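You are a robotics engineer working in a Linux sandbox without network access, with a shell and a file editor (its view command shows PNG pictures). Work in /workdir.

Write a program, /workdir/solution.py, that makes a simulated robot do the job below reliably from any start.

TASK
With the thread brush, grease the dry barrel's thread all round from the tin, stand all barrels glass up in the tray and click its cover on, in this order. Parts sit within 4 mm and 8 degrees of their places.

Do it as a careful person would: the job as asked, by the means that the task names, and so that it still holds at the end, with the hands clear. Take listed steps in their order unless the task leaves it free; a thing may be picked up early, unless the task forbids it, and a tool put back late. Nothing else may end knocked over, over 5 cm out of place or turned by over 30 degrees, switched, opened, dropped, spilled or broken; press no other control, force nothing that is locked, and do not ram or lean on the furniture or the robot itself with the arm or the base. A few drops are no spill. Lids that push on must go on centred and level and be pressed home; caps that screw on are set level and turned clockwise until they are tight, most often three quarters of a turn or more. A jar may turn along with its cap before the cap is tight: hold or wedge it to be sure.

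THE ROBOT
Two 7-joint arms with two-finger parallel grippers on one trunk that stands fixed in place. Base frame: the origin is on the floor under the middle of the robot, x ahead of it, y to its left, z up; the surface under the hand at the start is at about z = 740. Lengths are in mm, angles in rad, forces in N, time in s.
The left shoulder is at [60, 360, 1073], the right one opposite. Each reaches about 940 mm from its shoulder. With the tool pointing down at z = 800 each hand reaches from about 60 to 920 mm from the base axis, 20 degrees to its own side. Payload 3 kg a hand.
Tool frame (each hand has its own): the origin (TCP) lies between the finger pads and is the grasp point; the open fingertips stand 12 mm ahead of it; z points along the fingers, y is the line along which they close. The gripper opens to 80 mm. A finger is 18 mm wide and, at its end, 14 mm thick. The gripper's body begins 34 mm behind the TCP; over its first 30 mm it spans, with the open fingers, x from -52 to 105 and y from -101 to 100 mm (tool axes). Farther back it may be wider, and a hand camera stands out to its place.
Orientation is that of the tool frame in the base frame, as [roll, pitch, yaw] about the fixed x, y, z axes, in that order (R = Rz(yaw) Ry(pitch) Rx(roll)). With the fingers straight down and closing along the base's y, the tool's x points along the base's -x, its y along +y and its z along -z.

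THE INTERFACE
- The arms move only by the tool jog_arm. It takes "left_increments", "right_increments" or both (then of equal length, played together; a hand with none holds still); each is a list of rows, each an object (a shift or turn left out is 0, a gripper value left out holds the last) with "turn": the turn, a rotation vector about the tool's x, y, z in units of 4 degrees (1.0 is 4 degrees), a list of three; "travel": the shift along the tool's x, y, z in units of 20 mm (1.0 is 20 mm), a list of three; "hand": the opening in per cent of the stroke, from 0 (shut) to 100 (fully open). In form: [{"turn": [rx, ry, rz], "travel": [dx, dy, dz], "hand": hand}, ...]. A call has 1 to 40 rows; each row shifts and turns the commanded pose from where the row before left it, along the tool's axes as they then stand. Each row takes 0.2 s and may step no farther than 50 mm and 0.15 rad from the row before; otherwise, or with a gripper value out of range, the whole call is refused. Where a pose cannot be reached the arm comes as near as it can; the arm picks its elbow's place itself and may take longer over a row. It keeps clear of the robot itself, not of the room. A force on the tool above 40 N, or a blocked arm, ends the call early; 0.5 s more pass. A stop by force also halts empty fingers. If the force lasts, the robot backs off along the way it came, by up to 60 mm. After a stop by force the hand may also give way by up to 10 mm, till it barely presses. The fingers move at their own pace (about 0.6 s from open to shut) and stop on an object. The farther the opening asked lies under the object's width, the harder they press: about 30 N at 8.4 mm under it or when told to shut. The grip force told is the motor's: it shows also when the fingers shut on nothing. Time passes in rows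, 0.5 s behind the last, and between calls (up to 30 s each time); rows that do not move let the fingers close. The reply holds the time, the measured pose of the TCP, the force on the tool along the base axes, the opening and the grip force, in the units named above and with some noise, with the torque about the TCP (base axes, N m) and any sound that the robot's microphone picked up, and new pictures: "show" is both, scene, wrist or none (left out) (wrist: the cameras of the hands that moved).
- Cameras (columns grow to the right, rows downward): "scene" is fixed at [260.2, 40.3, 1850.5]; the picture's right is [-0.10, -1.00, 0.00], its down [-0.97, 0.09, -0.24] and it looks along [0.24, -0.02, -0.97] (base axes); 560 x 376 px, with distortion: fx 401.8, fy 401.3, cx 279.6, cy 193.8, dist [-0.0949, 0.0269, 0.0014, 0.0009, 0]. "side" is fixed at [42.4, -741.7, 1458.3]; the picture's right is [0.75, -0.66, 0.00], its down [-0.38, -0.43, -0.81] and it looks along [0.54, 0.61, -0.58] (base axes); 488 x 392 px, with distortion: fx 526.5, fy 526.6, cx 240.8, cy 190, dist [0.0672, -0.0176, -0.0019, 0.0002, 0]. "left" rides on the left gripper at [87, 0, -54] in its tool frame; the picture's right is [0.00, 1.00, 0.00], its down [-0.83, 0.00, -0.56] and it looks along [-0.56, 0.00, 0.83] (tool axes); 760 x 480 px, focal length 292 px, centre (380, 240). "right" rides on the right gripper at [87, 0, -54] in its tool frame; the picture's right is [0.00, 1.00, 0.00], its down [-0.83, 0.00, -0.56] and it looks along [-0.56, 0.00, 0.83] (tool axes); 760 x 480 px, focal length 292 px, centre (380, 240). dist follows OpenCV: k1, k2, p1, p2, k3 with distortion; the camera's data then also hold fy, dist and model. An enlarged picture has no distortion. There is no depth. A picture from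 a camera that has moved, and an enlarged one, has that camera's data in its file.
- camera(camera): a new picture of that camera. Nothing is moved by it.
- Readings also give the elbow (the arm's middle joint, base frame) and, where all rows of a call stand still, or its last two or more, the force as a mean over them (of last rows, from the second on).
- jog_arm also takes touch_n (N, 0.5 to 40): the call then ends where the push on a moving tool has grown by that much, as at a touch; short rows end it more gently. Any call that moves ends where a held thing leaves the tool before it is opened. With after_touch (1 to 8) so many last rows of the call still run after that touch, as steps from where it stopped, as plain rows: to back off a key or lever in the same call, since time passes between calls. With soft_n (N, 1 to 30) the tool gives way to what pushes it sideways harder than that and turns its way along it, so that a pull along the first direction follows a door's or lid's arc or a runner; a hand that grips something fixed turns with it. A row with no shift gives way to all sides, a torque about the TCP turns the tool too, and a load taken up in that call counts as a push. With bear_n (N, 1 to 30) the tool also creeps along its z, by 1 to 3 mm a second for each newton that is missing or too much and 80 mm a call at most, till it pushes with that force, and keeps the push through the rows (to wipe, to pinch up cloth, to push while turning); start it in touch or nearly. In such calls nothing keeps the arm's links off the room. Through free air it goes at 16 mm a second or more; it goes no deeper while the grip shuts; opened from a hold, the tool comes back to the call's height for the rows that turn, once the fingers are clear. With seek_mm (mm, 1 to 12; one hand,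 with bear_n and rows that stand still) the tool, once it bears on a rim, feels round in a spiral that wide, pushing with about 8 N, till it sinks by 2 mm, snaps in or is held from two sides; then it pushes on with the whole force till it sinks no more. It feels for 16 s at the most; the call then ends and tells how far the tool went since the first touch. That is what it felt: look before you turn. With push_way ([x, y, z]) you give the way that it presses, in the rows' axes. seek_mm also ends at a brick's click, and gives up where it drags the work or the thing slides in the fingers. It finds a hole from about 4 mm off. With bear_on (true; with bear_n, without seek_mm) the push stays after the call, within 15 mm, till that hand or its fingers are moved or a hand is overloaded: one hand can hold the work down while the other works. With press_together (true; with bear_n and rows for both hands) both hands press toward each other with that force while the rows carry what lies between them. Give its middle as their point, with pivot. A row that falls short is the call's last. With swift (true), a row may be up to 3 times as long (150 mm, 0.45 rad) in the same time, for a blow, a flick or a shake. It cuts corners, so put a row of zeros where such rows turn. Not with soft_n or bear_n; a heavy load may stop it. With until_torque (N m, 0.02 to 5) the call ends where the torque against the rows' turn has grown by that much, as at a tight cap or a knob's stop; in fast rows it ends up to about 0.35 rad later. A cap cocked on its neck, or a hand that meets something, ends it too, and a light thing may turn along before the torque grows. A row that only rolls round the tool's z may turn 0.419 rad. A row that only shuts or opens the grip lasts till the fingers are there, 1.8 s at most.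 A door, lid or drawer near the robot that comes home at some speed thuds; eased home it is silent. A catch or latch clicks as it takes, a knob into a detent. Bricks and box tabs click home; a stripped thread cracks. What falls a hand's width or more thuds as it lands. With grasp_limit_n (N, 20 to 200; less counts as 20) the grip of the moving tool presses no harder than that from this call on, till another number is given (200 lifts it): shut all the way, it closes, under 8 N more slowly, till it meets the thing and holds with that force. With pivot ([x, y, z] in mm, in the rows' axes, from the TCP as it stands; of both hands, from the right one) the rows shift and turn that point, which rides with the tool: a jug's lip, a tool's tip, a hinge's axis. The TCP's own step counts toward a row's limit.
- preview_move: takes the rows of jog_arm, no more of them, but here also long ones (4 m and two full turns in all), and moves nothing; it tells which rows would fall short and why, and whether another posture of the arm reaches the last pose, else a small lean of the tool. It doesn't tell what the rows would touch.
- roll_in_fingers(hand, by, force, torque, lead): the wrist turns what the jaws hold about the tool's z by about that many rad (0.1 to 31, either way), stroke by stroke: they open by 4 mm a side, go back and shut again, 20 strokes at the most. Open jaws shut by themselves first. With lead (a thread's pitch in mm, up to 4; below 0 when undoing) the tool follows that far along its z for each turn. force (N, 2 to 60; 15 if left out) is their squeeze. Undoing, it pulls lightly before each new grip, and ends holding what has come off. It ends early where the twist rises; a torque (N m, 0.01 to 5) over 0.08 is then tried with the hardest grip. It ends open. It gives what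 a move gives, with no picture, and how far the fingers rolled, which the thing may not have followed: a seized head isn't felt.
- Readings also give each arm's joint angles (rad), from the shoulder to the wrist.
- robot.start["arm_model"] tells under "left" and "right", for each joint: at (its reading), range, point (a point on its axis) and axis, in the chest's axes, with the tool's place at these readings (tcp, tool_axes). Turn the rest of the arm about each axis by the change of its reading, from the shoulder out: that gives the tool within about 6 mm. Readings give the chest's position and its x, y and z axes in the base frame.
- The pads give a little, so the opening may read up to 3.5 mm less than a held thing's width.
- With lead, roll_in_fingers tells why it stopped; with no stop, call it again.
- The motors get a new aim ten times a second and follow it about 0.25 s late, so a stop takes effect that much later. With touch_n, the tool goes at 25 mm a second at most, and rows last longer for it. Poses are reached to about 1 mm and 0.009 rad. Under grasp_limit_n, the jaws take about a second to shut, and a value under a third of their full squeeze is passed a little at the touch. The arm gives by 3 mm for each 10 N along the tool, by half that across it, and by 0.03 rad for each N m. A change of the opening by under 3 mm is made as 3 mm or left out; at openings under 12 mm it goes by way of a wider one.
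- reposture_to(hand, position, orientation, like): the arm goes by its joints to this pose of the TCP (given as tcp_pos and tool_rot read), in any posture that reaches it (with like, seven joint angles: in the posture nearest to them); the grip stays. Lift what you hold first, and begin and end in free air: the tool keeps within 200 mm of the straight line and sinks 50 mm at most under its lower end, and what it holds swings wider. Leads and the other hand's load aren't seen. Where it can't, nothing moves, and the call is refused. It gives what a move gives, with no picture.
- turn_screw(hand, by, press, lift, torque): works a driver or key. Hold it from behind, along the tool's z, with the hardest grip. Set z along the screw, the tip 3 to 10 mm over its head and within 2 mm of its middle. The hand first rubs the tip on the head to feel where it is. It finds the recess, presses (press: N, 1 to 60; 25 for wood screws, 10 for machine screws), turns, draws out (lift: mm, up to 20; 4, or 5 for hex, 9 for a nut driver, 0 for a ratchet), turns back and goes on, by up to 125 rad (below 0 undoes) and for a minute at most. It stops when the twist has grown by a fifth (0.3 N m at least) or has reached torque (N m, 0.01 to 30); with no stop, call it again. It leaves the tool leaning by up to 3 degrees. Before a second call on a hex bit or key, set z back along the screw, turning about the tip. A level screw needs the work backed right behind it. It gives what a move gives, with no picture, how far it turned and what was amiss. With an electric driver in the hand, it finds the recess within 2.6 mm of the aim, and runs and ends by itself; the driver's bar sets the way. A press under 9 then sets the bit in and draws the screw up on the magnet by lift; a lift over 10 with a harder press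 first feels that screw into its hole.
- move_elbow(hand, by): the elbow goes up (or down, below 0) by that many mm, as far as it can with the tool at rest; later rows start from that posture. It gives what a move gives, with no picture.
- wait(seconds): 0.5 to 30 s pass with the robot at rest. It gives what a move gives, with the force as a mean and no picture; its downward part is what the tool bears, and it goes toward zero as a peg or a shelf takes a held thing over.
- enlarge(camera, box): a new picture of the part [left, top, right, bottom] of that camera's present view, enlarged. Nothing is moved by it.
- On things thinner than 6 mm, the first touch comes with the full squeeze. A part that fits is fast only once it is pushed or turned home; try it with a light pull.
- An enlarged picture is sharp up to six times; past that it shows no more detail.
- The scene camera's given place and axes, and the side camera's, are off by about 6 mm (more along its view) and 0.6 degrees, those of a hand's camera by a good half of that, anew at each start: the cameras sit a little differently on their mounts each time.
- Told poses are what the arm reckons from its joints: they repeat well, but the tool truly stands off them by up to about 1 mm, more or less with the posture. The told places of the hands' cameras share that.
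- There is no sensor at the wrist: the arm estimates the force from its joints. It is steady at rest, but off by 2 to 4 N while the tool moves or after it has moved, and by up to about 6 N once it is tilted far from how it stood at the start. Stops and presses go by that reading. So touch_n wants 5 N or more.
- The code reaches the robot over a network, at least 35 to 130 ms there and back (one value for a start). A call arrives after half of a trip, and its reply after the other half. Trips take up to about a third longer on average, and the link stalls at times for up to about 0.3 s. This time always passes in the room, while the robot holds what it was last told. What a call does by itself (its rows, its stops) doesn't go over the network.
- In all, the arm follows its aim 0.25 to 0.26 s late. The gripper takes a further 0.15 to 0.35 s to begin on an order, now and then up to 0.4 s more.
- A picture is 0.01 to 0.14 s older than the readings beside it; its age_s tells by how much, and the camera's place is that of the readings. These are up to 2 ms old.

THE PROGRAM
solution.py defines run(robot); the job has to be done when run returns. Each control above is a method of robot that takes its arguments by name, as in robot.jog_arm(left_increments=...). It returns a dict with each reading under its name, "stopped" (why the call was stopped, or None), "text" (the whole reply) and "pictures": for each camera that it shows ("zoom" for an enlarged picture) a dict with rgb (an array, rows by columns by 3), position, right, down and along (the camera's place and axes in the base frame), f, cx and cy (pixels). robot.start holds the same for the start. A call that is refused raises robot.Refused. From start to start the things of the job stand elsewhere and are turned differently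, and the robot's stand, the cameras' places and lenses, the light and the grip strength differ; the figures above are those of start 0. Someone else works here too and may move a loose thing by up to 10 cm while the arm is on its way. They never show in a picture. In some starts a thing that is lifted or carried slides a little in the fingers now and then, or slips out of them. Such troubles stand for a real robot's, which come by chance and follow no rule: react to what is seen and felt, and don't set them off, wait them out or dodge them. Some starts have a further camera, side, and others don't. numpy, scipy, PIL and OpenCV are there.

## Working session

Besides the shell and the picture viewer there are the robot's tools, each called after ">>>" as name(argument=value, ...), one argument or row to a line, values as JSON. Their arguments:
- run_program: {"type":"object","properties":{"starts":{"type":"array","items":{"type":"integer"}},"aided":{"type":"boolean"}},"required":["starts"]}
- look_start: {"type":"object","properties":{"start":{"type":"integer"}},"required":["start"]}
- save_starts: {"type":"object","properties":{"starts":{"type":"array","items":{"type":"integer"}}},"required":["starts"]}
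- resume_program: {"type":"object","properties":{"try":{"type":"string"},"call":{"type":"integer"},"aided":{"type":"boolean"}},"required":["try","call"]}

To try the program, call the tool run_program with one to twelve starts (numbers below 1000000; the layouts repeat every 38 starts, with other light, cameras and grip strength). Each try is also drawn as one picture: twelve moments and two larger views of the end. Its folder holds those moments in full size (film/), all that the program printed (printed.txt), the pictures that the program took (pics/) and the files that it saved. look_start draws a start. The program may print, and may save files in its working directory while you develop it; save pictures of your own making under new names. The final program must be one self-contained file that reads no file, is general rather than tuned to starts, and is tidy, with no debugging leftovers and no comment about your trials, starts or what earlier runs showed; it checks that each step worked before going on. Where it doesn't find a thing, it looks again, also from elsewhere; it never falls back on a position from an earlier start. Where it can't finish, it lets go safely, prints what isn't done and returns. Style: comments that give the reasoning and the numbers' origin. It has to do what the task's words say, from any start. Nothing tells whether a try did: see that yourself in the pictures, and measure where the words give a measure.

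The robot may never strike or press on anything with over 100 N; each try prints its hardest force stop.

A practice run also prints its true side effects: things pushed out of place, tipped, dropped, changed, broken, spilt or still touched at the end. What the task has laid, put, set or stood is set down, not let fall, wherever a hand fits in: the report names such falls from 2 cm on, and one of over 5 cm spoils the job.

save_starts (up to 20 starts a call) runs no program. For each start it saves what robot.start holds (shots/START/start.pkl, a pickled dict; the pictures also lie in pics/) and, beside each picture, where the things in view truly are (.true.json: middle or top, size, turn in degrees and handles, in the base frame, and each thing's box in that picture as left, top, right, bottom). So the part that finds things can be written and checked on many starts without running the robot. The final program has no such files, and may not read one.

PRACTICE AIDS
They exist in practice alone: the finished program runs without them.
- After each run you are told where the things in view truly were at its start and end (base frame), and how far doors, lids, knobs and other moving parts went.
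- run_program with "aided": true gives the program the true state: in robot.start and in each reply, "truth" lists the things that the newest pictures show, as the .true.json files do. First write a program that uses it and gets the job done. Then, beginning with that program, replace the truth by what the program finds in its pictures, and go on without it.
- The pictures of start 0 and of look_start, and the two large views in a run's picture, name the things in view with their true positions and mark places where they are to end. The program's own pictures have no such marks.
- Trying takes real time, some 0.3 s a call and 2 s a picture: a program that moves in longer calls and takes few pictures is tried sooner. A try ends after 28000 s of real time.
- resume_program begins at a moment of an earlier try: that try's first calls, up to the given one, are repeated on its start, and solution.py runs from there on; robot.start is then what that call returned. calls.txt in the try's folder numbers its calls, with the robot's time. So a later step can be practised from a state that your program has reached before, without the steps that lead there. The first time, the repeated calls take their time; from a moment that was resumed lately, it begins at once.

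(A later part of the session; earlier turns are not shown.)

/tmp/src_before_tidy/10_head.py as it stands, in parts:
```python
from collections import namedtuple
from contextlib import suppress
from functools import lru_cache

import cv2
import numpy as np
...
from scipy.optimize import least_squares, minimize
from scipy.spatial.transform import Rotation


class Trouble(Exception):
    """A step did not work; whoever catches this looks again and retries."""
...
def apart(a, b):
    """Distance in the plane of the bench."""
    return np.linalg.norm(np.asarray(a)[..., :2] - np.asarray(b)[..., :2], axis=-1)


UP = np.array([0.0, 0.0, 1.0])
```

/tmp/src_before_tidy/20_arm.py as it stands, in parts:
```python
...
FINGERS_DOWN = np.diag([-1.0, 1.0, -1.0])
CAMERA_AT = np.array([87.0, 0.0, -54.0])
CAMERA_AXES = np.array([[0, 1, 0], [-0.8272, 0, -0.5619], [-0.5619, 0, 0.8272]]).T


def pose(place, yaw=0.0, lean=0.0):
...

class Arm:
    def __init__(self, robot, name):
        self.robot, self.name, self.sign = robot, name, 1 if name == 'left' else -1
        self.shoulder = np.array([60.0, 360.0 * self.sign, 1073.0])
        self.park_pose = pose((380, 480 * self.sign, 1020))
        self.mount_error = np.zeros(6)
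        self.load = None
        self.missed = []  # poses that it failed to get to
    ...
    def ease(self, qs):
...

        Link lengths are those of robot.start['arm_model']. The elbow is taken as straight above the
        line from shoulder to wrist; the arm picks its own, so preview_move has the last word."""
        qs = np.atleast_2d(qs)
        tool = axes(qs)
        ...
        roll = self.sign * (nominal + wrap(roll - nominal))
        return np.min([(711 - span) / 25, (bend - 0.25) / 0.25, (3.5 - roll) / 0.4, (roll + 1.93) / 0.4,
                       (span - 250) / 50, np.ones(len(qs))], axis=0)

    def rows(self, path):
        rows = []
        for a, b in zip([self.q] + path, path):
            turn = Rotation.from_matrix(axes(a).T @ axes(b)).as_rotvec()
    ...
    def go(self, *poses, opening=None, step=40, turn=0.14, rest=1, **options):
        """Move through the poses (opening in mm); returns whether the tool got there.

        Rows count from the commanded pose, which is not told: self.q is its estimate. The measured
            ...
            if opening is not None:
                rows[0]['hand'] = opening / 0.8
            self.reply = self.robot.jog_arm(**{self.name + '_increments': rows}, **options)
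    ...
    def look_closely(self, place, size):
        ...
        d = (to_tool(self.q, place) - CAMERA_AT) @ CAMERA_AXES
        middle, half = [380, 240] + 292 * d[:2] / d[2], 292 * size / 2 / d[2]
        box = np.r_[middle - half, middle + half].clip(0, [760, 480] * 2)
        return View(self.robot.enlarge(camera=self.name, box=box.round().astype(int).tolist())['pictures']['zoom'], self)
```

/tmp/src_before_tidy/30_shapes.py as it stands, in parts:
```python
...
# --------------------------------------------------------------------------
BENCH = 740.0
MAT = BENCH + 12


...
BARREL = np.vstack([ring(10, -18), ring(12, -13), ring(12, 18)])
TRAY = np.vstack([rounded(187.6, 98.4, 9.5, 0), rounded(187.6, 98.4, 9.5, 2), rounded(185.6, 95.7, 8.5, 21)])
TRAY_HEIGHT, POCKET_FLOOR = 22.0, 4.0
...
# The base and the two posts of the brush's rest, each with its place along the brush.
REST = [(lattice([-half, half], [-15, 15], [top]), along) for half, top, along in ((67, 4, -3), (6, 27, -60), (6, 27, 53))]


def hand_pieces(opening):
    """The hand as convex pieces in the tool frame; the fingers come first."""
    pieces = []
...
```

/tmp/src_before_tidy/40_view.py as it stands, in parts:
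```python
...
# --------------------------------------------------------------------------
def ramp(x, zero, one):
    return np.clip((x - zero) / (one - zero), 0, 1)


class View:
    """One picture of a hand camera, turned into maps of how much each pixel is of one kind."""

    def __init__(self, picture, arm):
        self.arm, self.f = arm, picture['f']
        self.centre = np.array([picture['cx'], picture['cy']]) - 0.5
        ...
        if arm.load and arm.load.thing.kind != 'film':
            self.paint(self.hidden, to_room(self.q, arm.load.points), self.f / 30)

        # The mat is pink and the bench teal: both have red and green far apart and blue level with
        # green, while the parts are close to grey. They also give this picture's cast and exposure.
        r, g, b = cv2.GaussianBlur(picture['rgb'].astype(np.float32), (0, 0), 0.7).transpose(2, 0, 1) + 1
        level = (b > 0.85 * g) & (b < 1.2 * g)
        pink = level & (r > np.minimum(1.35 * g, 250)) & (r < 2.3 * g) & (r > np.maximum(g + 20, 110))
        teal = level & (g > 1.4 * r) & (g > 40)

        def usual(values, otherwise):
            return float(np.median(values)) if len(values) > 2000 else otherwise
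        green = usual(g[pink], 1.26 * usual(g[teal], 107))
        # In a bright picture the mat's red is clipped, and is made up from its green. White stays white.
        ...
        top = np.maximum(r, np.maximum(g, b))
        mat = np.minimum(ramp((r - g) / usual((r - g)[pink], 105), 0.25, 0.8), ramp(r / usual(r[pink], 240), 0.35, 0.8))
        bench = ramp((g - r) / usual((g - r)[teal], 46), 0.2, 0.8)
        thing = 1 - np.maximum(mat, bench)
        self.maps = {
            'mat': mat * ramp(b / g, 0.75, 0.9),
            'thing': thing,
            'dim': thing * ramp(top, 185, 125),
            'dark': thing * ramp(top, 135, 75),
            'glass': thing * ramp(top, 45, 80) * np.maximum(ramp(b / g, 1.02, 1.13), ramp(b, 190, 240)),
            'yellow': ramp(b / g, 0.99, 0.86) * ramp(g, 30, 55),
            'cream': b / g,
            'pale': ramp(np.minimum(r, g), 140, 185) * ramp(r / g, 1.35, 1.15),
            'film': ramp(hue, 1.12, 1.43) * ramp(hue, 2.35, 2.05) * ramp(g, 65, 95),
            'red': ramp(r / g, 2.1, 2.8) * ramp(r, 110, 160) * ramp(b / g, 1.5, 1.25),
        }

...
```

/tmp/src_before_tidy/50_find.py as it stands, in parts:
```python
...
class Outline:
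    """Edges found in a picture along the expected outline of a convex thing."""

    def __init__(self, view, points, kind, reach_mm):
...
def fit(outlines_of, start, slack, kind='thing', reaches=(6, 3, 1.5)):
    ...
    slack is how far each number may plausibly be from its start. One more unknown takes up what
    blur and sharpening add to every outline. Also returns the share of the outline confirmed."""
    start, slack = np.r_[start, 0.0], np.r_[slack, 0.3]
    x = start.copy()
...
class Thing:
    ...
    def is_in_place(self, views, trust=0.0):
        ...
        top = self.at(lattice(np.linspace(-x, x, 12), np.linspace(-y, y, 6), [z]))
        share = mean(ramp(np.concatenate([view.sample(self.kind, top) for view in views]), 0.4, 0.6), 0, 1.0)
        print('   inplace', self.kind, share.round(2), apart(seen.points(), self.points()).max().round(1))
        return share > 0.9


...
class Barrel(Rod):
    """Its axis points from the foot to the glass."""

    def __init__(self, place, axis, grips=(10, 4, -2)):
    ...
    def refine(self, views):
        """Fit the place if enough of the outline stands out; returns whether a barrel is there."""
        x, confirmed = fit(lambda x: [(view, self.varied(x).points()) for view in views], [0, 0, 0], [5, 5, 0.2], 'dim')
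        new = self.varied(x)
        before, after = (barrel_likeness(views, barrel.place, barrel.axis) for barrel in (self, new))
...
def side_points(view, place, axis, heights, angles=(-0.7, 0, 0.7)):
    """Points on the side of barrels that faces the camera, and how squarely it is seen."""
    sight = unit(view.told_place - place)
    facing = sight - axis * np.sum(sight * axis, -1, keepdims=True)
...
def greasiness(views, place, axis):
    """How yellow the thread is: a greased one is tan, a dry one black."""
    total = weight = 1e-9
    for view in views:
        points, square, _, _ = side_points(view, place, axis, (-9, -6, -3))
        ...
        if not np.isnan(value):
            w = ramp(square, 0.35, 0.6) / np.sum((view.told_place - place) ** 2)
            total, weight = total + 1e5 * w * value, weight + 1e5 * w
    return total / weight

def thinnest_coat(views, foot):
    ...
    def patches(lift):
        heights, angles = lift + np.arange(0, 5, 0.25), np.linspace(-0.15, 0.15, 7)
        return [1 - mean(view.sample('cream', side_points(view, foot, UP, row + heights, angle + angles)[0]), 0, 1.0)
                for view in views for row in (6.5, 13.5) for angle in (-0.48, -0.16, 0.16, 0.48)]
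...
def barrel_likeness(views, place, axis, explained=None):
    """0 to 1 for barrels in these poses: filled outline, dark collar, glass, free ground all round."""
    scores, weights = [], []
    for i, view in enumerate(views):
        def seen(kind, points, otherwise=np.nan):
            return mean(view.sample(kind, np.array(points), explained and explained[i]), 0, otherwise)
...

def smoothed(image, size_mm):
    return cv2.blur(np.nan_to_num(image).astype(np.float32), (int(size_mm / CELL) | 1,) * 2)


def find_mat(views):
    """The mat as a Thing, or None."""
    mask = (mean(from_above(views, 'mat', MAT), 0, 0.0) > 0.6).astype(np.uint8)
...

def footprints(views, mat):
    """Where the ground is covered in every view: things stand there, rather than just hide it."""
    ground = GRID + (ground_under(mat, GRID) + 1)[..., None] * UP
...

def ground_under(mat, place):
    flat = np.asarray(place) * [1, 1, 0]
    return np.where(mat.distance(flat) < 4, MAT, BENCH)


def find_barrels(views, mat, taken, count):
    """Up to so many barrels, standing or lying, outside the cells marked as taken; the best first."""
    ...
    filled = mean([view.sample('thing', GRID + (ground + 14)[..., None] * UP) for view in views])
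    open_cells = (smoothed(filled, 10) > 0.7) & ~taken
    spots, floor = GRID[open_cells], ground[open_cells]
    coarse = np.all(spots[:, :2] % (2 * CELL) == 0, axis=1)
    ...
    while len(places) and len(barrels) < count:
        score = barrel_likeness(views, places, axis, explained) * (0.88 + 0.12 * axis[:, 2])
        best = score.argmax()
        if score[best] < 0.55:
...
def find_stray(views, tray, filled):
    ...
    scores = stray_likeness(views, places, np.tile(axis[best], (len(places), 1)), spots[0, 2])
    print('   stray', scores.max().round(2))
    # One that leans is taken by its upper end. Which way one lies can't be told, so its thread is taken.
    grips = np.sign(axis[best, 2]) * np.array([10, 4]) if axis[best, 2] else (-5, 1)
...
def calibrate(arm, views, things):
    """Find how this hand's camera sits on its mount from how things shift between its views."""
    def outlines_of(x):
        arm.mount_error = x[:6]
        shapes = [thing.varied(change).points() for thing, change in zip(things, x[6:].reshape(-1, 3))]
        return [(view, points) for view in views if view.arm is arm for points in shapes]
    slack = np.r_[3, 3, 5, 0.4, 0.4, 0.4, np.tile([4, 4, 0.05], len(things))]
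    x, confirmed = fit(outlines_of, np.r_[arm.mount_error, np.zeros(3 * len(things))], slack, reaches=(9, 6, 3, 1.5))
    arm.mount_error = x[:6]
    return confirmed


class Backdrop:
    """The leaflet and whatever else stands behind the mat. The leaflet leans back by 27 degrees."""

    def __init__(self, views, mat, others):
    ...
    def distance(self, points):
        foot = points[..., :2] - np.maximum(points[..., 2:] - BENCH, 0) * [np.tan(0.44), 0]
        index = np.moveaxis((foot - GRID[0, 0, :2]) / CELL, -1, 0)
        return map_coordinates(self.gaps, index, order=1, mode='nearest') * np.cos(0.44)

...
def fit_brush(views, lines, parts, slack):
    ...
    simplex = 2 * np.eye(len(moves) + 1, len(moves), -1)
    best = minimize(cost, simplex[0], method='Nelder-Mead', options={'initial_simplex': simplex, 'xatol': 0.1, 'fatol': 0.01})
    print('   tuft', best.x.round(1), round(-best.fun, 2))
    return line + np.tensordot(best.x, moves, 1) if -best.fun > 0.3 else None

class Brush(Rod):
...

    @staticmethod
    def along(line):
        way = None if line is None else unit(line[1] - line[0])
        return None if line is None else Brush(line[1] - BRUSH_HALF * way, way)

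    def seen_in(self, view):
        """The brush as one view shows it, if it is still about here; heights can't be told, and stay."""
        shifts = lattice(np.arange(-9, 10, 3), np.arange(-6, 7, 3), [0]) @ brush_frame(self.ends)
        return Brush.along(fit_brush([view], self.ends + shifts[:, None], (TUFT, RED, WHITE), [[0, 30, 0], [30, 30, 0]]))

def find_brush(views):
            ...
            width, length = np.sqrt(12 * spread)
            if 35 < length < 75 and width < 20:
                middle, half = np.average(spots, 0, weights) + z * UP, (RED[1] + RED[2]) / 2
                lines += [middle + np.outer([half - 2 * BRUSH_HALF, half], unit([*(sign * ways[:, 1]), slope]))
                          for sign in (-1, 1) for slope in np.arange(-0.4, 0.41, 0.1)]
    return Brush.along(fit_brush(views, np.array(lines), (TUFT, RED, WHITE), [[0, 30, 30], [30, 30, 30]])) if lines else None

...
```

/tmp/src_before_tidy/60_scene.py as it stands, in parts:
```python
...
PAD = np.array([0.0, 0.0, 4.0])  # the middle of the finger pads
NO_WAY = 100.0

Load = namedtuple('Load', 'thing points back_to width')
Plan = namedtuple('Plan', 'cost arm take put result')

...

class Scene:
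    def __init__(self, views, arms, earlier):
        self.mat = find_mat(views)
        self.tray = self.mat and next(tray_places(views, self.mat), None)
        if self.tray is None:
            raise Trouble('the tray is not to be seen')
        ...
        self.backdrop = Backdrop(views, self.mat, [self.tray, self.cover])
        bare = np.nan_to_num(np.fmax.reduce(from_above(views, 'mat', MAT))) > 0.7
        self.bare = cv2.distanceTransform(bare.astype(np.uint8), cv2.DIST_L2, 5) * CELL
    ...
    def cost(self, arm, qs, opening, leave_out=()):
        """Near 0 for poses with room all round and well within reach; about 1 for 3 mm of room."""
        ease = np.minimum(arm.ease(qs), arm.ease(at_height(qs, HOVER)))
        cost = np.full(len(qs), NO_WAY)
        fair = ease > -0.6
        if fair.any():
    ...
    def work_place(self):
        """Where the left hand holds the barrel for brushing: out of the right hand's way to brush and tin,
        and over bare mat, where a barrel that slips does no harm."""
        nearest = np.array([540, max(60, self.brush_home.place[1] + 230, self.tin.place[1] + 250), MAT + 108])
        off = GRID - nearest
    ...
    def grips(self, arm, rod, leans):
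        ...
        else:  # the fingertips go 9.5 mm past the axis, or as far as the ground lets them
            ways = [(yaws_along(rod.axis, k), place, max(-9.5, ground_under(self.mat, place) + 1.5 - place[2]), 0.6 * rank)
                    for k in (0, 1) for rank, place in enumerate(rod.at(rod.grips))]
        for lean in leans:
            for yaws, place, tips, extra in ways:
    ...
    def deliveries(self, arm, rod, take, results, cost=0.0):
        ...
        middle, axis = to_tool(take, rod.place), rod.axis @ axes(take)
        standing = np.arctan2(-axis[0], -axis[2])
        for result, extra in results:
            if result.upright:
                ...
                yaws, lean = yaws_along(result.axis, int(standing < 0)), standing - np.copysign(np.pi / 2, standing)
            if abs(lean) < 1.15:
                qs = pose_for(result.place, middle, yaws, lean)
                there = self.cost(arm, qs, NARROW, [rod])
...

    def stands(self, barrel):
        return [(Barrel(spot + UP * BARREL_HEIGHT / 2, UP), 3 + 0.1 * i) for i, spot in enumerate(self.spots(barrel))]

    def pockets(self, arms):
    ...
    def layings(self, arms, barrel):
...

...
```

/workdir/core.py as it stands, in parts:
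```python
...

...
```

```bash
cd /workdir && cat > /tmp/ed.py <<'E'
def edit(path, *pairs):
    s = open(path).read()
    for a, b in pairs:
        assert s.count(a) == 1, (path, s.count(a), a)
        s = s.replace(a, b)
    open(path, 'w').write(s)
E
python3 - <<'E'
import sys; sys.path.insert(0,'/tmp')
from ed import edit
edit('src/10_head.py',
('from collections import namedtuple\n', '''"""Grease the dry barrel's thread, stand all eight barrels in the tray and click its cover on.

1. Both hand cameras survey the bench. Things are found by colour, then placed by fitting their
   outlines; the same pictures show how the cameras sit on their mounts.
2. The left hand holds the dry barrel by its collar and rolls it past the brush, which the right
   hand dips in the tin before each stroke. Close pictures then check the coat all round.
3. Each barrel is lowered into a pocket by touch. One that lies, or is awkward to reach, is first
   stood on the mat.
4. The cover is laid on by touch and pressed till it clicks.

Every step checks its result. If it fails, the hands are emptied, the bench is surveyed anew and
the job goes on from what is seen there. Lengths are in mm, angles in rad and forces in N.
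"""
from collections import namedtuple
'''),
('''from scipy.spatial.transform import Rotation
''', '''from scipy.spatial.transform import Rotation

UP = np.array([0.0, 0.0, 1.0])
'''),
('''

UP = np.array([0.0, 0.0, 1.0])
''' if False else '''axis=-1)


UP = np.array([0.0, 0.0, 1.0])
''', 'axis=-1)\n'))
edit('src/20_arm.py',
('CAMERA_AT = np.array([87.0, 0.0, -54.0])\n', '''# The hand camera in the tool frame, and its focal length and picture size, from the robot's description.
CAMERA_AT = np.array([87.0, 0.0, -54.0])
'''),
('[-0.5619, 0, 0.8272]]).T\n', '[-0.5619, 0, 0.8272]]).T\nCAMERA_F, CAMERA_SIZE = 292.0, np.array([760, 480])\n'),
('''class Arm:
    def __init__''', '''class Arm:
    """One arm with its hand and camera. q is its pose; load is what it holds, or None."""

    def __init__'''),
('''480 * self.sign, 1020))
        self.mount_error = np.zeros(6)
''', '''480 * self.sign, 1020))  # beside the mat, out of the other arm's way
        self.mount_error = np.zeros(6)  # of the camera: a shift in mm and a turn in degrees
'''),
('''        Link lengths are those of robot.start['arm_model']. The elbow is taken as straight above the
        line from shoulder to wrist; the arm picks its own, so preview_move has the last word."""
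''', '''        Link lengths and joint ranges are those of robot.start['arm_model']. The elbow is taken as straight
        above the line from shoulder to wrist; the arm picks its own, so preview_move has the last word."""
'''),
('''        return np.min([(711 - span)''', '''        # The limits: full stretch (719 mm) less a margin, a wrist so straight that it would flip over,
        # both ends of the last joint, and a folded elbow.
        return np.min([(711 - span)'''),
('''    def rows(self, path):
''', '''    def rows(self, path):
        """The path in jog_arm's units of 20 mm and 4 degrees."""
'''),
('''        """Move through the poses (opening in mm); returns whether the tool got there.
''', '''        """Move through the poses, then stand still for some rows; returns whether the tool got there.
'''),
("rows[0]['hand'] = opening / 0.8", "rows[0]['hand'] = opening / 0.8  # from mm to per cent of 80 mm"),
('''        middle, half = [380, 240] + 292 * d[:2] / d[2], 292 * size / 2 / d[2]
        box = np.r_[middle - half, middle + half].clip(0, [760, 480] * 2)
        return View(self.robot.enlarge(camera=self.name, box=box.round().astype(int).tolist())['pictures']['zoom'], self)
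''', '''        corners = CAMERA_SIZE / 2 + CAMERA_F * (d[:2] + [[-size / 2], [size / 2]]) / d[2]
        box = corners.clip(0, CAMERA_SIZE).round().astype(int).ravel().tolist()
        return View(self.robot.enlarge(camera=self.name, box=box)['pictures']['zoom'], self)
'''))
edit('src/30_shapes.py',
('''BENCH = 740.0
MAT = BENCH + 12
''', '''BENCH = 740.0  # from the robot's description
MAT = BENCH + 12  # the top of the work mat
'''),
('''TRAY = np.vstack''', '''# Flat things are given about the middle of their underside. The cover's outline leaves out its clear
# ridge, 22 mm wide and 16 mm high, by which it is held.
TRAY = np.vstack'''),
('''REST = [(lattice([-half, half], [-15, 15], [top]), along) for half, top, along in ((67, 4, -3), (6, 27, -60), (6, 27, 53))]
''', '''REST = [(lattice([-half, half], [-15, 15], [top]), along)
        for half, top, along in ((67, 4, -3), (6, 27, -60), (6, 27, 53))]
'''),
('''    """The hand as convex pieces in the tool frame; the fingers come first."""''',
 '''    """The hand as convex pieces in the tool frame: four for the fingers, then body, plug, camera and wrist."""'''))
edit('src/40_view.py',
('''def ramp(x, zero, one):
''', '''def ramp(x, zero, one):
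    """A soft threshold: 0 up to the first value, 1 from the second on."""
'''),
('''    """One picture of a hand camera, turned into maps of how much each pixel is of one kind."""
''', '''    """One picture of a hand camera, turned into maps of how much each pixel is of one kind.

    The fingers, and what they hold unless it is the clear cover, are marked as hidden."""
'''),
('''            self.paint(self.hidden, to_room(self.q, arm.load.points), self.f / 30)

        # The mat is pink and the bench teal: both have red and green far apart and blue level with
        # green, while the parts are close to grey. They also give this picture's cast and exposure.
        r, g, b = cv2.GaussianBlur(picture['rgb'].astype(np.float32), (0, 0), 0.7).transpose(2, 0, 1) + 1
''', '''            self.paint(self.hidden, to_room(self.q, arm.load.points), self.f / 30)
        self.maps = self.colour_maps(picture['rgb'])

    @staticmethod
    def colour_maps(rgb):
        """The mat is pink and the bench teal: both have red and green far apart and blue level with green,
        while the parts are close to grey. Mat and bench also give the picture's cast and exposure.

        The picture is scaled so that the mat reads about (240, 135, 139) and the bench (60, 107, 110).
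        Each threshold lies between the colours that the things it tells apart have on that scale."""
        r, g, b = cv2.GaussianBlur(rgb.astype(np.float32), (0, 0), 0.7).transpose(2, 0, 1) + 1
'''),
('''        mat = np.minimum(ramp((r - g) / usual((r - g)[pink], 105), 0.25, 0.8), ramp(r / usual(r[pink], 240), 0.35, 0.8))
''', '''        mat = np.minimum(ramp((r - g) / usual((r - g)[pink], 105), 0.25, 0.8),
                         ramp(r / usual(r[pink], 240), 0.35, 0.8))
'''),
('''        self.maps = {
''', '''        return {
'''),
("            'thing': thing,\n", "            'thing': thing,  # neither mat nor bench\n"),
("ramp(top, 185, 125),\n", "ramp(top, 185, 125),  # all of a barrel, but not the fingers or the leaflet\n"),
("ramp(top, 135, 75),\n", "ramp(top, 135, 75),  # black plastic\n"),
("ramp(g, 30, 55),\n", "ramp(g, 30, 55),  # a greased thread, the tuft\n"),
("            'cream': b / g,\n", "            'blue': b / g,  # tells how much grease there is\n"),
("ramp(r / g, 1.35, 1.15),\n", "ramp(r / g, 1.35, 1.15),  # the tin, the brush's butt\n"),
("ramp(g, 65, 95),\n", "ramp(g, 65, 95),  # the cover on the bench\n"),
("ramp(b / g, 1.5, 1.25),\n", "ramp(b / g, 1.5, 1.25),  # the brush's band\n"))
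edit('src/50_find.py',
('''    """Edges found in a picture along the expected outline of a convex thing."""
''', '''    """Edges found in a picture within some mm of the expected outline of a convex thing."""
'''),
('''    blur and sharpening add to every outline. Also returns the share of the outline confirmed."""
''', '''    blur and sharpening add to every outline. Edges are sought within a shrinking reach, and those
    far off count for little. Also returns the share of the outline that is confirmed."""
'''),
('''        share = mean(ramp(np.concatenate([view.sample(self.kind, top) for view in views]), 0.4, 0.6), 0, 1.0)
        print('   inplace', self.kind, share.round(2), apart(seen.points(), self.points()).max().round(1))
        return share > 0.9
''', '''        return mean(ramp(np.concatenate([view.sample(self.kind, top) for view in views]), 0.4, 0.6), 0, 1.0) > 0.9
'''),
('''    """Its axis points from the foot to the glass."""
''', '''    """Its axis points from the foot to the glass; staged means that the robot has set it down here."""
'''),
('''        x, confirmed = fit(lambda x: [(view, self.varied(x).points()) for view in views], [0, 0, 0], [5, 5, 0.2], 'dim')
''', '''        x, confirmed = fit(lambda x: [(v, self.varied(x).points()) for v in views], [0, 0, 0], [5, 5, 0.2], 'dim')
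'''),
('''    """Points on the side of barrels that faces the camera, and how squarely it is seen."""
''', '''    """Points on the side of barrels that faces the camera, how squarely it is seen, and its two directions."""
'''),
('''    """How yellow the thread is: a greased one is tan, a dry one black."""
    total = weight = 1e-9
''', '''    """How yellow the thread is: a greased one is tan, a dry one black. Near, square views count most."""
    total = weight = 1e-9
'''),
('''            w = ramp(square, 0.35, 0.6) / np.sum((view.told_place - place) ** 2)
            total, weight = total + 1e5 * w * value, weight + 1e5 * w
''', '''            w = 1e5 * ramp(square, 0.35, 0.6) / np.sum((view.told_place - place) ** 2)
            total, weight = total + w * value, weight + w
'''),
("view.sample('cream', side_points", "view.sample('blue', side_points"),
('''    """0 to 1 for barrels in these poses: filled outline, dark collar, glass, free ground all round."""
''', '''    """0 to 1 for barrels in these poses: filled outline, dark collar, glass, free ground all round.

    explained holds, for each view, the pixels that belong to other barrels."""
'''),
('''def smoothed(image, size_mm):
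    return cv2.blur(np.nan_to_num(image).astype(np.float32), (int(size_mm / CELL) | 1,) * 2)


''', ''),
('''    open_cells = (smoothed(filled, 10) > 0.7) & ~taken
''', '''    open_cells = (cv2.blur(np.nan_to_num(filled).astype(np.float32), (5, 5)) > 0.7) & ~taken
'''),
('''    """The mat as a Thing, or None."""''', '''    """The mat as a Thing, or None if there is no pink patch of at least 200 mm by 200."""'''),
('''def ground_under(mat, place):
    flat = np.asarray(place) * [1, 1, 0]
    return np.where(mat.distance(flat) < 4, MAT, BENCH)


''', ''),
('''def footprints(views, mat):
''', '''def ground_under(mat, place):
    return np.where(mat.distance(np.asarray(place) * [1, 1, 0]) < 4, MAT, BENCH)


def footprints(views, mat):
'''),
('''        score = barrel_likeness(views, places, axis, explained) * (0.88 + 0.12 * axis[:, 2])
''', '''        # Standing is favoured a little, since a lying barrel has 16 headings to match by chance.
        score = barrel_likeness(views, places, axis, explained) * (0.88 + 0.12 * axis[:, 2])
'''),
("    print('   stray', scores.max().round(2))\n", ''),
('''    """Find how this hand's camera sits on its mount from how things shift between its views."""
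''', '''    """Find how this hand's camera sits on its mount from how things shift between its views.

    The slack is what the robot's description gives: a good 3 mm and 0.3 degrees."""
'''),
('''    x, confirmed = fit(outlines_of, np.r_[arm.mount_error, np.zeros(3 * len(things))], slack, reaches=(9, 6, 3, 1.5))
    arm.mount_error = x[:6]
    return confirmed
''', '''    x, _ = fit(outlines_of, np.r_[arm.mount_error, np.zeros(3 * len(things))], slack, reaches=(9, 6, 3, 1.5))
    arm.mount_error = x[:6]
'''),
('''The leaflet leans back by 27 degrees."""
''', '''

    The leaflet leans back by 27 degrees; 25 are allowed for."""
    LEAN = 0.44
'''),
('behind the mat. \n', 'behind the mat.\n'),
('[np.tan(0.44), 0]', '[np.tan(self.LEAN), 0]'), ('np.cos(0.44)', 'np.cos(self.LEAN)'),
('''    best = minimize(cost, simplex[0], method='Nelder-Mead', options={'initial_simplex': simplex, 'xatol': 0.1, 'fatol': 0.01})
    print('   tuft', best.x.round(1), round(-best.fun, 2))
''', '''    options = {'initial_simplex': simplex, 'xatol': 0.1, 'fatol': 0.01}
    best = minimize(cost, simplex[0], method='Nelder-Mead', options=options)
'''),
('''    @staticmethod
    def along(line):
        way = None if line is None else unit(line[1] - line[0])
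        return None if line is None else Brush(line[1] - BRUSH_HALF * way, way)
''', '''    @staticmethod
    def fitted(views, lines, slack):
        line = fit_brush(views, lines, (TUFT, RED, WHITE), slack)
        if line is None:
            return None
        way = unit(line[1] - line[0])
        return Brush(line[1] - BRUSH_HALF * way, way)
'''),
('''Brush.along(fit_brush([view], self.ends + shifts[:, None], (TUFT, RED, WHITE), [[0, 30, 0], [30, 30, 0]]))''',
 '''Brush.fitted([view], self.ends + shifts[:, None], [[0, 30, 0], [30, 30, 0]])'''),
('''Brush.along(fit_brush(views, np.array(lines), (TUFT, RED, WHITE), [[0, 30, 30], [30, 30, 30]])) if lines''',
 '''Brush.fitted(views, np.array(lines), [[0, 30, 30], [30, 30, 30]]) if lines'''),
("            if 35 < length < 75 and width < 20:\n", "            if 35 < length < 75 and width < 20:  # the band is 57 mm by 9\n"))
edit('src/60_scene.py',
('''NO_WAY = 100.0

Load = namedtuple('Load', 'thing points back_to width')
Plan''', '''NO_WAY = 100.0  # the cost of a pose that is out of reach or would hit something

# What a hand holds: its outline in the tool frame, the pose that puts it back, the opening that it gives.
Load = namedtuple('Load', 'thing points back_to width')
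# A hand takes a thing in one pose and puts it down in another; result is the thing as it then lies.
Plan'''),
('''class Scene:
    def __init__(self, views, arms, earlier):
''', '''class Scene:
    """All that a survey shows. earlier is the scene of the survey before it, if there was one."""

    def __init__(self, views, arms, earlier):
'''),
('''        bare = np.nan_to_num(np.fmax''', '''        # For each cell, how far the mat round it is bare.
        bare = np.nan_to_num(np.fmax'''),
('''        """Near 0 for poses with room all round and well within reach; about 1 for 3 mm of room."""
''', '''        """Near 0 for poses with room all round and well within reach; about 1 for 3 mm of room.

        Under 1.5 mm of room, the error of the survey and of the arm together, a pose is ruled out."""
'''),
('''        """Where the left hand holds the barrel for brushing: out of the right hand's way to brush and tin,
        and over bare mat, where a barrel that slips does no harm."""
''', '''        """Where the left hand holds the barrel for brushing: in easy reach of both arms, a hand's width
        clear of the right one at brush and tin, and over bare mat, where a barrel that slips does no harm."""
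'''),
('''            ways = [(yaws_along(rod.axis, k), place, max(-9.5, ground_under(self.mat, place) + 1.5 - place[2]), 0.6 * rank)
                    for k in (0, 1) for rank, place in enumerate(rod.at(rod.grips))]
''', '''            places = rod.at(rod.grips)
            depths = np.maximum(-9.5, ground_under(self.mat, places) + 1.5 - places[:, 2])
            ways = [(yaws_along(rod.axis, k), places[rank], depths[rank], 0.6 * rank)
                    for k in (0, 1) for rank in range(len(places))]
'''),
('''        standing = np.arctan2(-axis[0], -axis[2])
''', '''        standing = np.arctan2(-axis[0], -axis[2])  # the lean that makes it upright
'''),
('''            if abs(lean) < 1.15:
''', '''            if abs(lean) < 1.15:  # any flatter, the hand's body would be on the mat
'''),
('''    def stands(self, barrel):
''', '''    def stands(self, barrel):
        """Standing results on the mat; they cost more than a pocket, since the barrel must be taken again."""
'''),
('''        return sorted([(laid, 5 + self.standing_cost(arms, laid)) for laid in lying], key=lambda entry: entry[1])[:6]
''', '''        results = [(laid, 5 + self.standing_cost(arms, laid)) for laid in lying]
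        return sorted(results, key=lambda result: result[1])[:6]
'''),
('''        for lean in np.radians(np.arange(-40, 40, 5)):
            for off in (0, -10, 10, -20, 20):
                yaws = self.cover.yaw + np.pi * np.arange(-2, 3)
                takes = pose_for(self.cover.at([off, 0, 0])[0], PAD, yaws, lean)
                takes = at_height(takes, self.cover.place[2] + COVER[:, 2].max() + 2 + tip_depth(lean))
                for cost, take in zip(self.cost(arm, takes, WIDE, [self.cover]), takes):
                    if cost < NO_WAY:
                        yaws = self.tray.yaw + np.pi * np.arange(-2, 3)
                        puts = pose_for(self.tray.place + COVER_HOME * UP, to_tool(take, self.cover.place), yaws, lean)
                        there = self.cost(arm, puts, WIDE, self.things())
                        if there.min() < NO_WAY:
                            yield Plan(cost + there.min() + abs(off) / 10 + abs(lean), arm, take, puts[there.argmin()], None)
''', '''        half_turns, home = np.pi * np.arange(-2, 3), self.tray.place + COVER_HOME * UP
        for lean, off in product(np.radians(np.arange(-40, 40, 5)), (0, -10, 10, -20, 20)):
            takes = pose_for(self.cover.at([off, 0, 0])[0], PAD, self.cover.yaw + half_turns, lean)
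            takes = at_height(takes, self.cover.place[2] + COVER[:, 2].max() + 2 + tip_depth(lean))
            for cost, take in zip(self.cost(arm, takes, WIDE, [self.cover]), takes):
                if cost < NO_WAY:
                    puts = pose_for(home, to_tool(take, self.cover.place), self.tray.yaw + half_turns, lean)
                    there = self.cost(arm, puts, WIDE, self.things())
                    if there.min() < NO_WAY:
                        yield Plan(cost + there.min() + abs(off) / 10 + abs(lean), arm, take, puts[there.argmin()], None)
'''),
('''                        yield Plan(cost + there.min() + abs(off) / 10 + abs(lean), arm, take, puts[there.argmin()], None)
''', '''                        cost += there.min() + abs(off) / 10 + abs(lean)
                        yield Plan(cost, arm, take, puts[there.argmin()], None)
'''))
edit('src/10_head.py', ('from functools import lru_cache\n', 'from functools import lru_cache\nfrom itertools import product\n'))
edit('src/70_job.py',
('''ROLL = (0.6, -3.0)
FOOT_UNDER_HAND = TIPS_OVER_FOOT + 12
THREAD_ROWS = (9.0, 15.5)
COVER_HOVER = HOVER + 15
PATIENCE = 14
''', '''# The left hand rolls between these yaws, a good half turn with its camera turned away from the
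# right hand. Brushed from both sides, the thread is then passed all round with some overlap.
ROLL = (0.6, -3.0)
FOOT_UNDER_HAND = TIPS_OVER_FOOT + 12  # the fingertips stand 12 mm ahead of the TCP
# The tuft covers half of the thread's 15 mm at a time. These heights of its tip over the foot are
# the middles of the two halves, plus 0.7 mm since the brush rises toward its tip.
THREAD_ROWS = (9.5, 17.0)
BARREL_HELD, BRUSH_HELD, COVER_HELD = 23.0, 7.5, 21.5  # what the opening reads: the pads give about 1 mm
HIGH_HOVER = HOVER + 15  # brush and cover are long, and may droop in the fingers
PATIENCE = 14  # fresh starts without any progress; greasing is long, and a barrel may slip often in it
'''),
('''class Job:
    def __init__''', '''class Job:
    """The steps, and what is known of how far they have got."""

    def __init__'''),
('''        self.greased = self.cover_is_on = self.closed = False
        self.work_place = self.foot = self.brush_line = None
        self.rows_to_brush, self.coats, self.dip_depth = list(THREAD_ROWS), 0, 2.5
''', '''        self.greased = self.cover_is_on = self.closed = False
        self.work_place = self.foot = None  # of the left hand and of its barrel while that is brushed
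        self.brush_line = None  # the held brush's grip and tip in the tool frame
        self.rows_to_brush, self.coats = list(THREAD_ROWS), 0
        self.dip_depth = 2.5  # shallow, since pushing on the tuft turns the brush in the fingers
'''),
('''        def stand_off(q):
''', '''        def stand_off(q):  # each hand reaches about 105 mm from its TCP
'''),
('''    def release(self, arm):
''', '''    def release(self, arm):
        """Open just enough to come free, which keeps the fingers off the neighbours, and rise."""
'''),
('''        if self.scene.missing:
            raise Trouble(f'{self.scene.missing} of the barrels not seen on the bench or in a pocket')
        if not self.greased:
            if self.scene.filled.any():
                raise Trouble('the dry barrel has fallen into the tray')
''', '''        if self.scene.missing:
            raise Trouble(f'{self.scene.missing} of the barrels not seen on the bench or in a pocket')
        if not self.greased:
            if self.scene.filled.any():
                self.unseat(self.scene.filled.argmax())
                raise Trouble('a barrel had got into a pocket before the greasing')
'''),
('''        """Look at the bench from all round with both hands' cameras; shift moves the viewpoints."""
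''', '''        """Look at the bench from all round with both hands' cameras; shift moves the viewpoints.

        From 240 mm up, a picture takes in most of the mat. The right hand's last stop shows the bench beside it."""
'''),
('self.take(arm, barrel, q, 23)', 'self.take(arm, barrel, q, BARREL_HELD)'),
('self.take(arm, barrel, take, 23)', 'self.take(arm, barrel, take, BARREL_HELD)'),
("            print('   lower*', height.round(1))\n", ''),
('''            pocket = min(np.flatnonzero(scene.filled), key=lambda k: apart(scene.seated(k).place, barrel.place))
            scene.barrels.append(barrel)
            scene.stray, scene.filled[pocket] = scene.seated(pocket), False
            return self.lift_off_tray()
''', '''            scene.barrels.append(barrel)
            self.unseat(min(np.flatnonzero(scene.filled), key=lambda k: apart(scene.seated(k).place, barrel.place)))
            return
'''),
('''    def with_stagings(''', '''    def unseat(self, pocket):
        self.scene.stray, self.scene.filled[pocket] = self.scene.seated(pocket), False
        self.lift_off_tray()

    def with_stagings('''),
('''    def seat_next(self):
''', '''    def seat_next(self):
        """Near barrels go first, which clears the way to the far ones."""
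'''),
('self.take(arm, scene.brush, take, 7, HOVER + 15)', 'self.take(arm, scene.brush, take, BRUSH_HELD, HIGH_HOVER)'),
('''        brush = self.look_at_brush(arm, pose((*brush.place[:2], HOVER + 15), brush.yaw - np.pi / 2), SLIM)
''', '''        # Seen from across, both of its ends are equally near the camera, which places it best.
        brush = self.look_at_brush(arm, pose((*brush.place[:2], HIGH_HOVER), brush.yaw - np.pi / 2), SLIM)
'''),
('''        self.travel(arm, at_height(q, HOVER + 15))
        self.take(arm, brush, q, 7.5, HOVER + 15)
''', '''        self.travel(arm, at_height(q, HIGH_HOVER))
        self.take(arm, brush, q, BRUSH_HELD, HIGH_HOVER)
'''),
('self.travel(arm, at_height(q, HOVER + 15))', 'self.travel(arm, at_height(q, HIGH_HOVER))'),
('''        """Show the brush to the left camera from both sides, for it pivots in the fingers under 3 N."""
        for arm in (self.left, self.right):
            arm.raise_elbow()
''', '''        """Show the brush to the left camera from both sides, for it pivots in the fingers under 3 N.

        Returns the tuft's blue as a share of its green."""
        arm = self.right
        self.left.raise_elbow()
        arm.raise_elbow()
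'''),
("        print('   slide', (self.work_place - self.foot)[2].round(1) - 35)\n", ''),
("view.sample('cream', tuft)", "view.sample('blue', tuft)"),
('''    def dip(self):
        arm, tin''', '''    def dip(self):
        """Find the tin again and dip the tuft into its middle at 45 degrees, which clears the rim."""
        arm, tin'''),
('''            cream = self.measure_brush()
            print('   cream', cream)
            if cream > 0.68:
''', '''            if self.measure_brush() > 0.68:
'''),
('''        def beside(gap, past, height=row):
''', '''        def beside(gap, past, height=row):  # 8 degrees upward keeps the right hand under the left one's sweep
'''),
('''        # The roll that pulls along the brush draws the tuft down by 2.5 mm, so it comes last and starts higher.
''', '''        # The roll that pulls along the brush draws the tuft down by about 1.5 mm, so it comes last and higher.
'''),
("                print('   contact', side, round(gap, 1), round(push, 1), round(free, 1))\n", ''),
("        print('   coat', thinnest_coat(views, self.foot))\n", ''),
("            print('   cream', self.measure_brush())\n", "            self.measure_brush()\n"),
('''        plans = scene.deliveries(self.left, barrel, self.left.load.back_to, scene.pockets(self.arms) + scene.stands(barrel))
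        self.deliver(self.first_feasible(plans))
''', '''        results = scene.pockets(self.arms) + scene.stands(barrel)
        self.deliver(self.first_feasible(scene.deliveries(self.left, barrel, self.left.load.back_to, results)))
'''),
('''    def grease(self):
''', '''    def grease(self):
        """Brush the rows that are still to do, lay the brush back, check the coat and set the barrel down."""
'''),
('plan.take, 21.5, COVER_HOVER)', 'plan.take, COVER_HELD, HIGH_HOVER)'),
('at_height(put, COVER_HOVER)', 'at_height(put, HIGH_HOVER)'),
('at_height(arm.q, COVER_HOVER + 10)', 'at_height(arm.q, HIGH_HOVER + 10)'),
("            print('   touch', (arm.q - put)[2].round(1), (arm.measured() - put)[:3].round(1))\n", ''),
("        print('   regrip', (arm.measured() - put)[:3].round(1))\n", ''),
("            print('   seek', arm.clicked(), (arm.measured() - put)[:3].round(1))\n", ''),
("                print('   pressed', self.closed, (arm.measured() - put)[:3].round(1), arm.reading('wrist_force'))\n", ''),
('''    def work(self):
''', '''    def work(self):
        """Do what is left, in the task's order. A barrel may need three carries: laid, stood and seated."""
'''),
('''                 (self.closed, 'clicking the cover on')]
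''', '''                 (self.closed, 'clicking the cover on'),
                 (not self.scene or self.scene.brush_is_home(), 'laying the brush back on its rest')]
'''),
('''    # Whatever goes wrong, the answer is the same: empty the hands, look at everything anew, go on.
''', '''    # Whatever goes wrong, the answer is the same: empty the hands, look at everything anew, go on.
    # A ValueError comes from a fit that has found nothing in its picture to go by.
    setbacks = (Trouble, robot.Refused, ValueError)
'''),
('''        except (Trouble, robot.Refused) as trouble:
            print('Starting''', '''        except setbacks as trouble:
            print('Starting'''),
('''    except (Trouble, robot.Refused) as trouble:
        print('The arms''', '''    except setbacks as trouble:
        print('The arms'''),
('suppress(Trouble, robot.Refused)', 'suppress(*setbacks)'))
E
cat > mk.sh <<'E'
#!/bin/bash
# usage: mk.sh [dev file]  -> builds solution.py
cd /workdir
python3 -c "
import glob
open('core.py','w').write('\n\n\n'.join(open(f).read().strip() for f in sorted(glob.glob('src/[0-9]*.py')))+'\n')"
if [ -n "$1" ]; then cat core.py src/$1 > solution.py; else cp core.py solution.py; fi
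python3 -m py_compile solution.py
E
sed -i "s#subprocess.run('cat src/\[0-9\]\*.py > core.py',shell=True)##" t_util.py; ./mk.sh; awk 'length>120{print FILENAME":"FNR": "length}' src/[0-9]*.py; grep -n "print(" solution.py; grep -n -i "trial\|start [0-9]\|earlier\| run \|runs\b" solution.py
```

```text
1696:            print('Starting over from a fresh look:', trouble)
1701:        print('The arms could not be drawn aside:', trouble)
1705:    print('Not done: ' + ', '.join(job.undone()) if job.undone() else 'The job is done.')
432:        run = np.r_[0, np.cumsum(np.linalg.norm(np.diff(u[loop], axis=0), axis=1))]
918:    """Where a held brush truly runs, as its points at the grip and at the tip; None if it is not seen."""
946:    """All that a survey shows. earlier is the scene of the survey before it, if there was one."""
948:    def __init__(self, views, arms, earlier):
977:            setattr(self, name, getattr(self, name) or earlier and getattr(earlier, name))
980:        home = self.brush_home = earlier.brush_home if earlier else self.brush
```

```bash
cd /workdir && sed -i 's/earlier is the scene of the survey before it/previous is the scene of the survey before it/; s/arms, earlier)/arms, previous)/; s/or earlier and getattr(earlier, name)/or previous and getattr(previous, name)/; s/earlier.brush_home if earlier else/previous.brush_home if previous else/' src/60_scene.py && python3 - <<'E'
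s=open('src/dev_log.py').read()
s=s[:s.index('_stroke=Job.stroke')]+'''_mb=Job.measure_brush
def mb(self): c=_mb(self); print('   cream',c); return c
Job.measure_brush=mb
_tc=thinnest_coat
def thinnest_coat(*a): c=_tc(*a); print('   coat',c); return c
'''
open('src/dev_log.py','w').write(s)
E
cat > src/dev_u.py <<'E'
_work=Job.work
def work(self):
    if not hasattr(self,'did'):
        self.did=1
        b=next(b for b in self.scene.barrels if b.dry)
        plan=self.first_feasible(self.scene.seatings(self.arms,b)); self.take_barrel(plan.arm,b,plan.take); self.deliver(plan)
        raise Trouble('test: seated the dry barrel')
    _work(self)
Job.work=work
E
cat src/dev_log.py src/dev_u.py > src/dev_tmp.py; ./mk.sh dev_tmp.py; grep -l "'cream'" *.py; cat surv.sh; ./surv.sh 046 2>&1 | tail -15
```

```text
rep.py
t4.py
#!/bin/bash
cd /workdir; cat src/[0-9]*.py > core.py; rm -f /tmp/surv_*.json
for p in "$@"; do ls -d runs/${p}_*; done | OMP_NUM_THREADS=1 OPENBLAS_NUM_THREADS=1 xargs -P $(nproc) -n1 python3 t_surv.py
python3 - <<'P'
import json,glob,numpy as np
np.set_printoptions(suppress=True,precision=2)
R=[r for f in sorted(glob.glob('/tmp/surv_*.json')) for r in json.load(open(f))]
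for k in sorted({r[1] for r in R}):
    X=[r for r in R if r[1]==k]
    if k=='fail': print('FAIL',[(x[0],x[2],x[3] if isinstance(x[3],str) else '') for x in X])
    elif k=='count': print('count',len(X),[x for x in X if x[3]!=8])
    else:
        v=np.array([x[3] for x in X]); w=X[np.abs(v).max(1).argmax()]
        print(k,len(v),'rms',np.sqrt((v**2).mean(0)),'max',np.abs(v).max(0),'min',v.min(0) if k in('dry','glassmin') else '',w[0],w[2])
P
barrel 160 rms [0.88 0.81] max [3.02 2.43] min  046_start83 158
brush 22 rms [0.85 0.73 0.19] max [1.79 1.62 0.51] min  046_start100 80
count 22 []
cov1 13 rms [0.] max [0] min  046_start100 392
cover 22 rms [1.31 1.34 0.31] max [2.92 2.92 0.56] min  046_start94 6
cover3 13 rms [0.79 0.91 0.35] max [1.7  1.9  0.54] min  046_start100 379
dry 12 rms [0.   0.88] max [0.   0.93] min [0.   0.76] 046_start86 6
glassmin 13 rms [0.83] max [0.92] min [0.76] 046_start97 282
hover 106 rms [0.91 0.93] max [3.6  3.01] min  046_start83 369
tin 22 rms [1.   1.12] max [2.86 2.01] min  046_start83 158
tin1 65 rms [1.24 0.97] max [2.75 1.92] min  046_start83 110
tray 22 rms [0.89 1.05 0.33] max [1.75 2.12 0.51] min  046_start94 6
tray3 13 rms [0.87 0.99 0.32] max [1.86 2.03 0.52] min  046_start100 379
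```

>>> run_program(
  starts=[114],
  aided=true,
)

```text
start 114: the program ran to its end; ended at 839 s after 390 calls; force stops 0; side effects: none; picture: runs/071_start114/film.png
truly, at the start (base frame, mm): thread brush middle [420.0, -95.0, 774.0], turned 90.0 degrees; dry barrel middle [692.0, -39.0, 770.0], turned -128.0 degrees; small blister tray middle [590.0, -45.0, 763.0], turned -90.0 degrees; finished barrel middle [427.0, 76.0, 770.0], turned 19.0 degrees; finished barrel middle [493.0, 280.0, 770.0], turned -170.0 degrees; finished barrel middle [499.0, 26.0, 770.0], turned -10.0 degrees; finished barrel middle [677.0, 278.0, 770.0], turned -40.0 degrees; finished barrel middle [476.0, -104.0, 770.0], turned -99.0 degrees; finished barrel middle [708.0, 184.0, 770.0], turned -34.0 degrees; finished barrel middle [586.0, 253.0, 770.0], turned -30.0 degrees; small clear cover middle [575.0, -422.0, 762.0], turned 80.0 degrees; lot hole plate middle [575.0, 165.0, 754.0], turned -94.0 degrees; grease tin middle [517.0, -193.0, 762.0], turned -81.0 degrees; tray leaflet middle [860.0, 80.0, 873.0], turned -96.0 degrees
truly, at the end (base frame, mm): thread brush middle [420.0, -93.0, 774.0], turned 90.0 degrees; dry barrel middle [613.0, -112.0, 774.0], turned 36.0 degrees; small blister tray middle [590.0, -45.0, 763.0], turned -90.0 degrees; finished barrel middle [613.0, -22.0, 774.0], turned 1.0 degrees; finished barrel middle [612.0, -67.0, 774.0], turned 133.0 degrees; finished barrel middle [566.0, -22.0, 774.0], turned -11.0 degrees; finished barrel middle [568.0, -68.0, 774.0], turned -57.0 degrees; finished barrel middle [613.0, 23.0, 774.0], turned -81.0 degrees; finished barrel middle [568.0, -113.0, 774.0], turned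 -32.0 degrees; finished barrel middle [568.0, 23.0, 774.0], turned -29.0 degrees; small clear cover middle [590.0, -45.0, 790.0], turned 90.0 degrees; grease tin middle [518.0, -193.0, 762.0], turned -81.0 degrees
```

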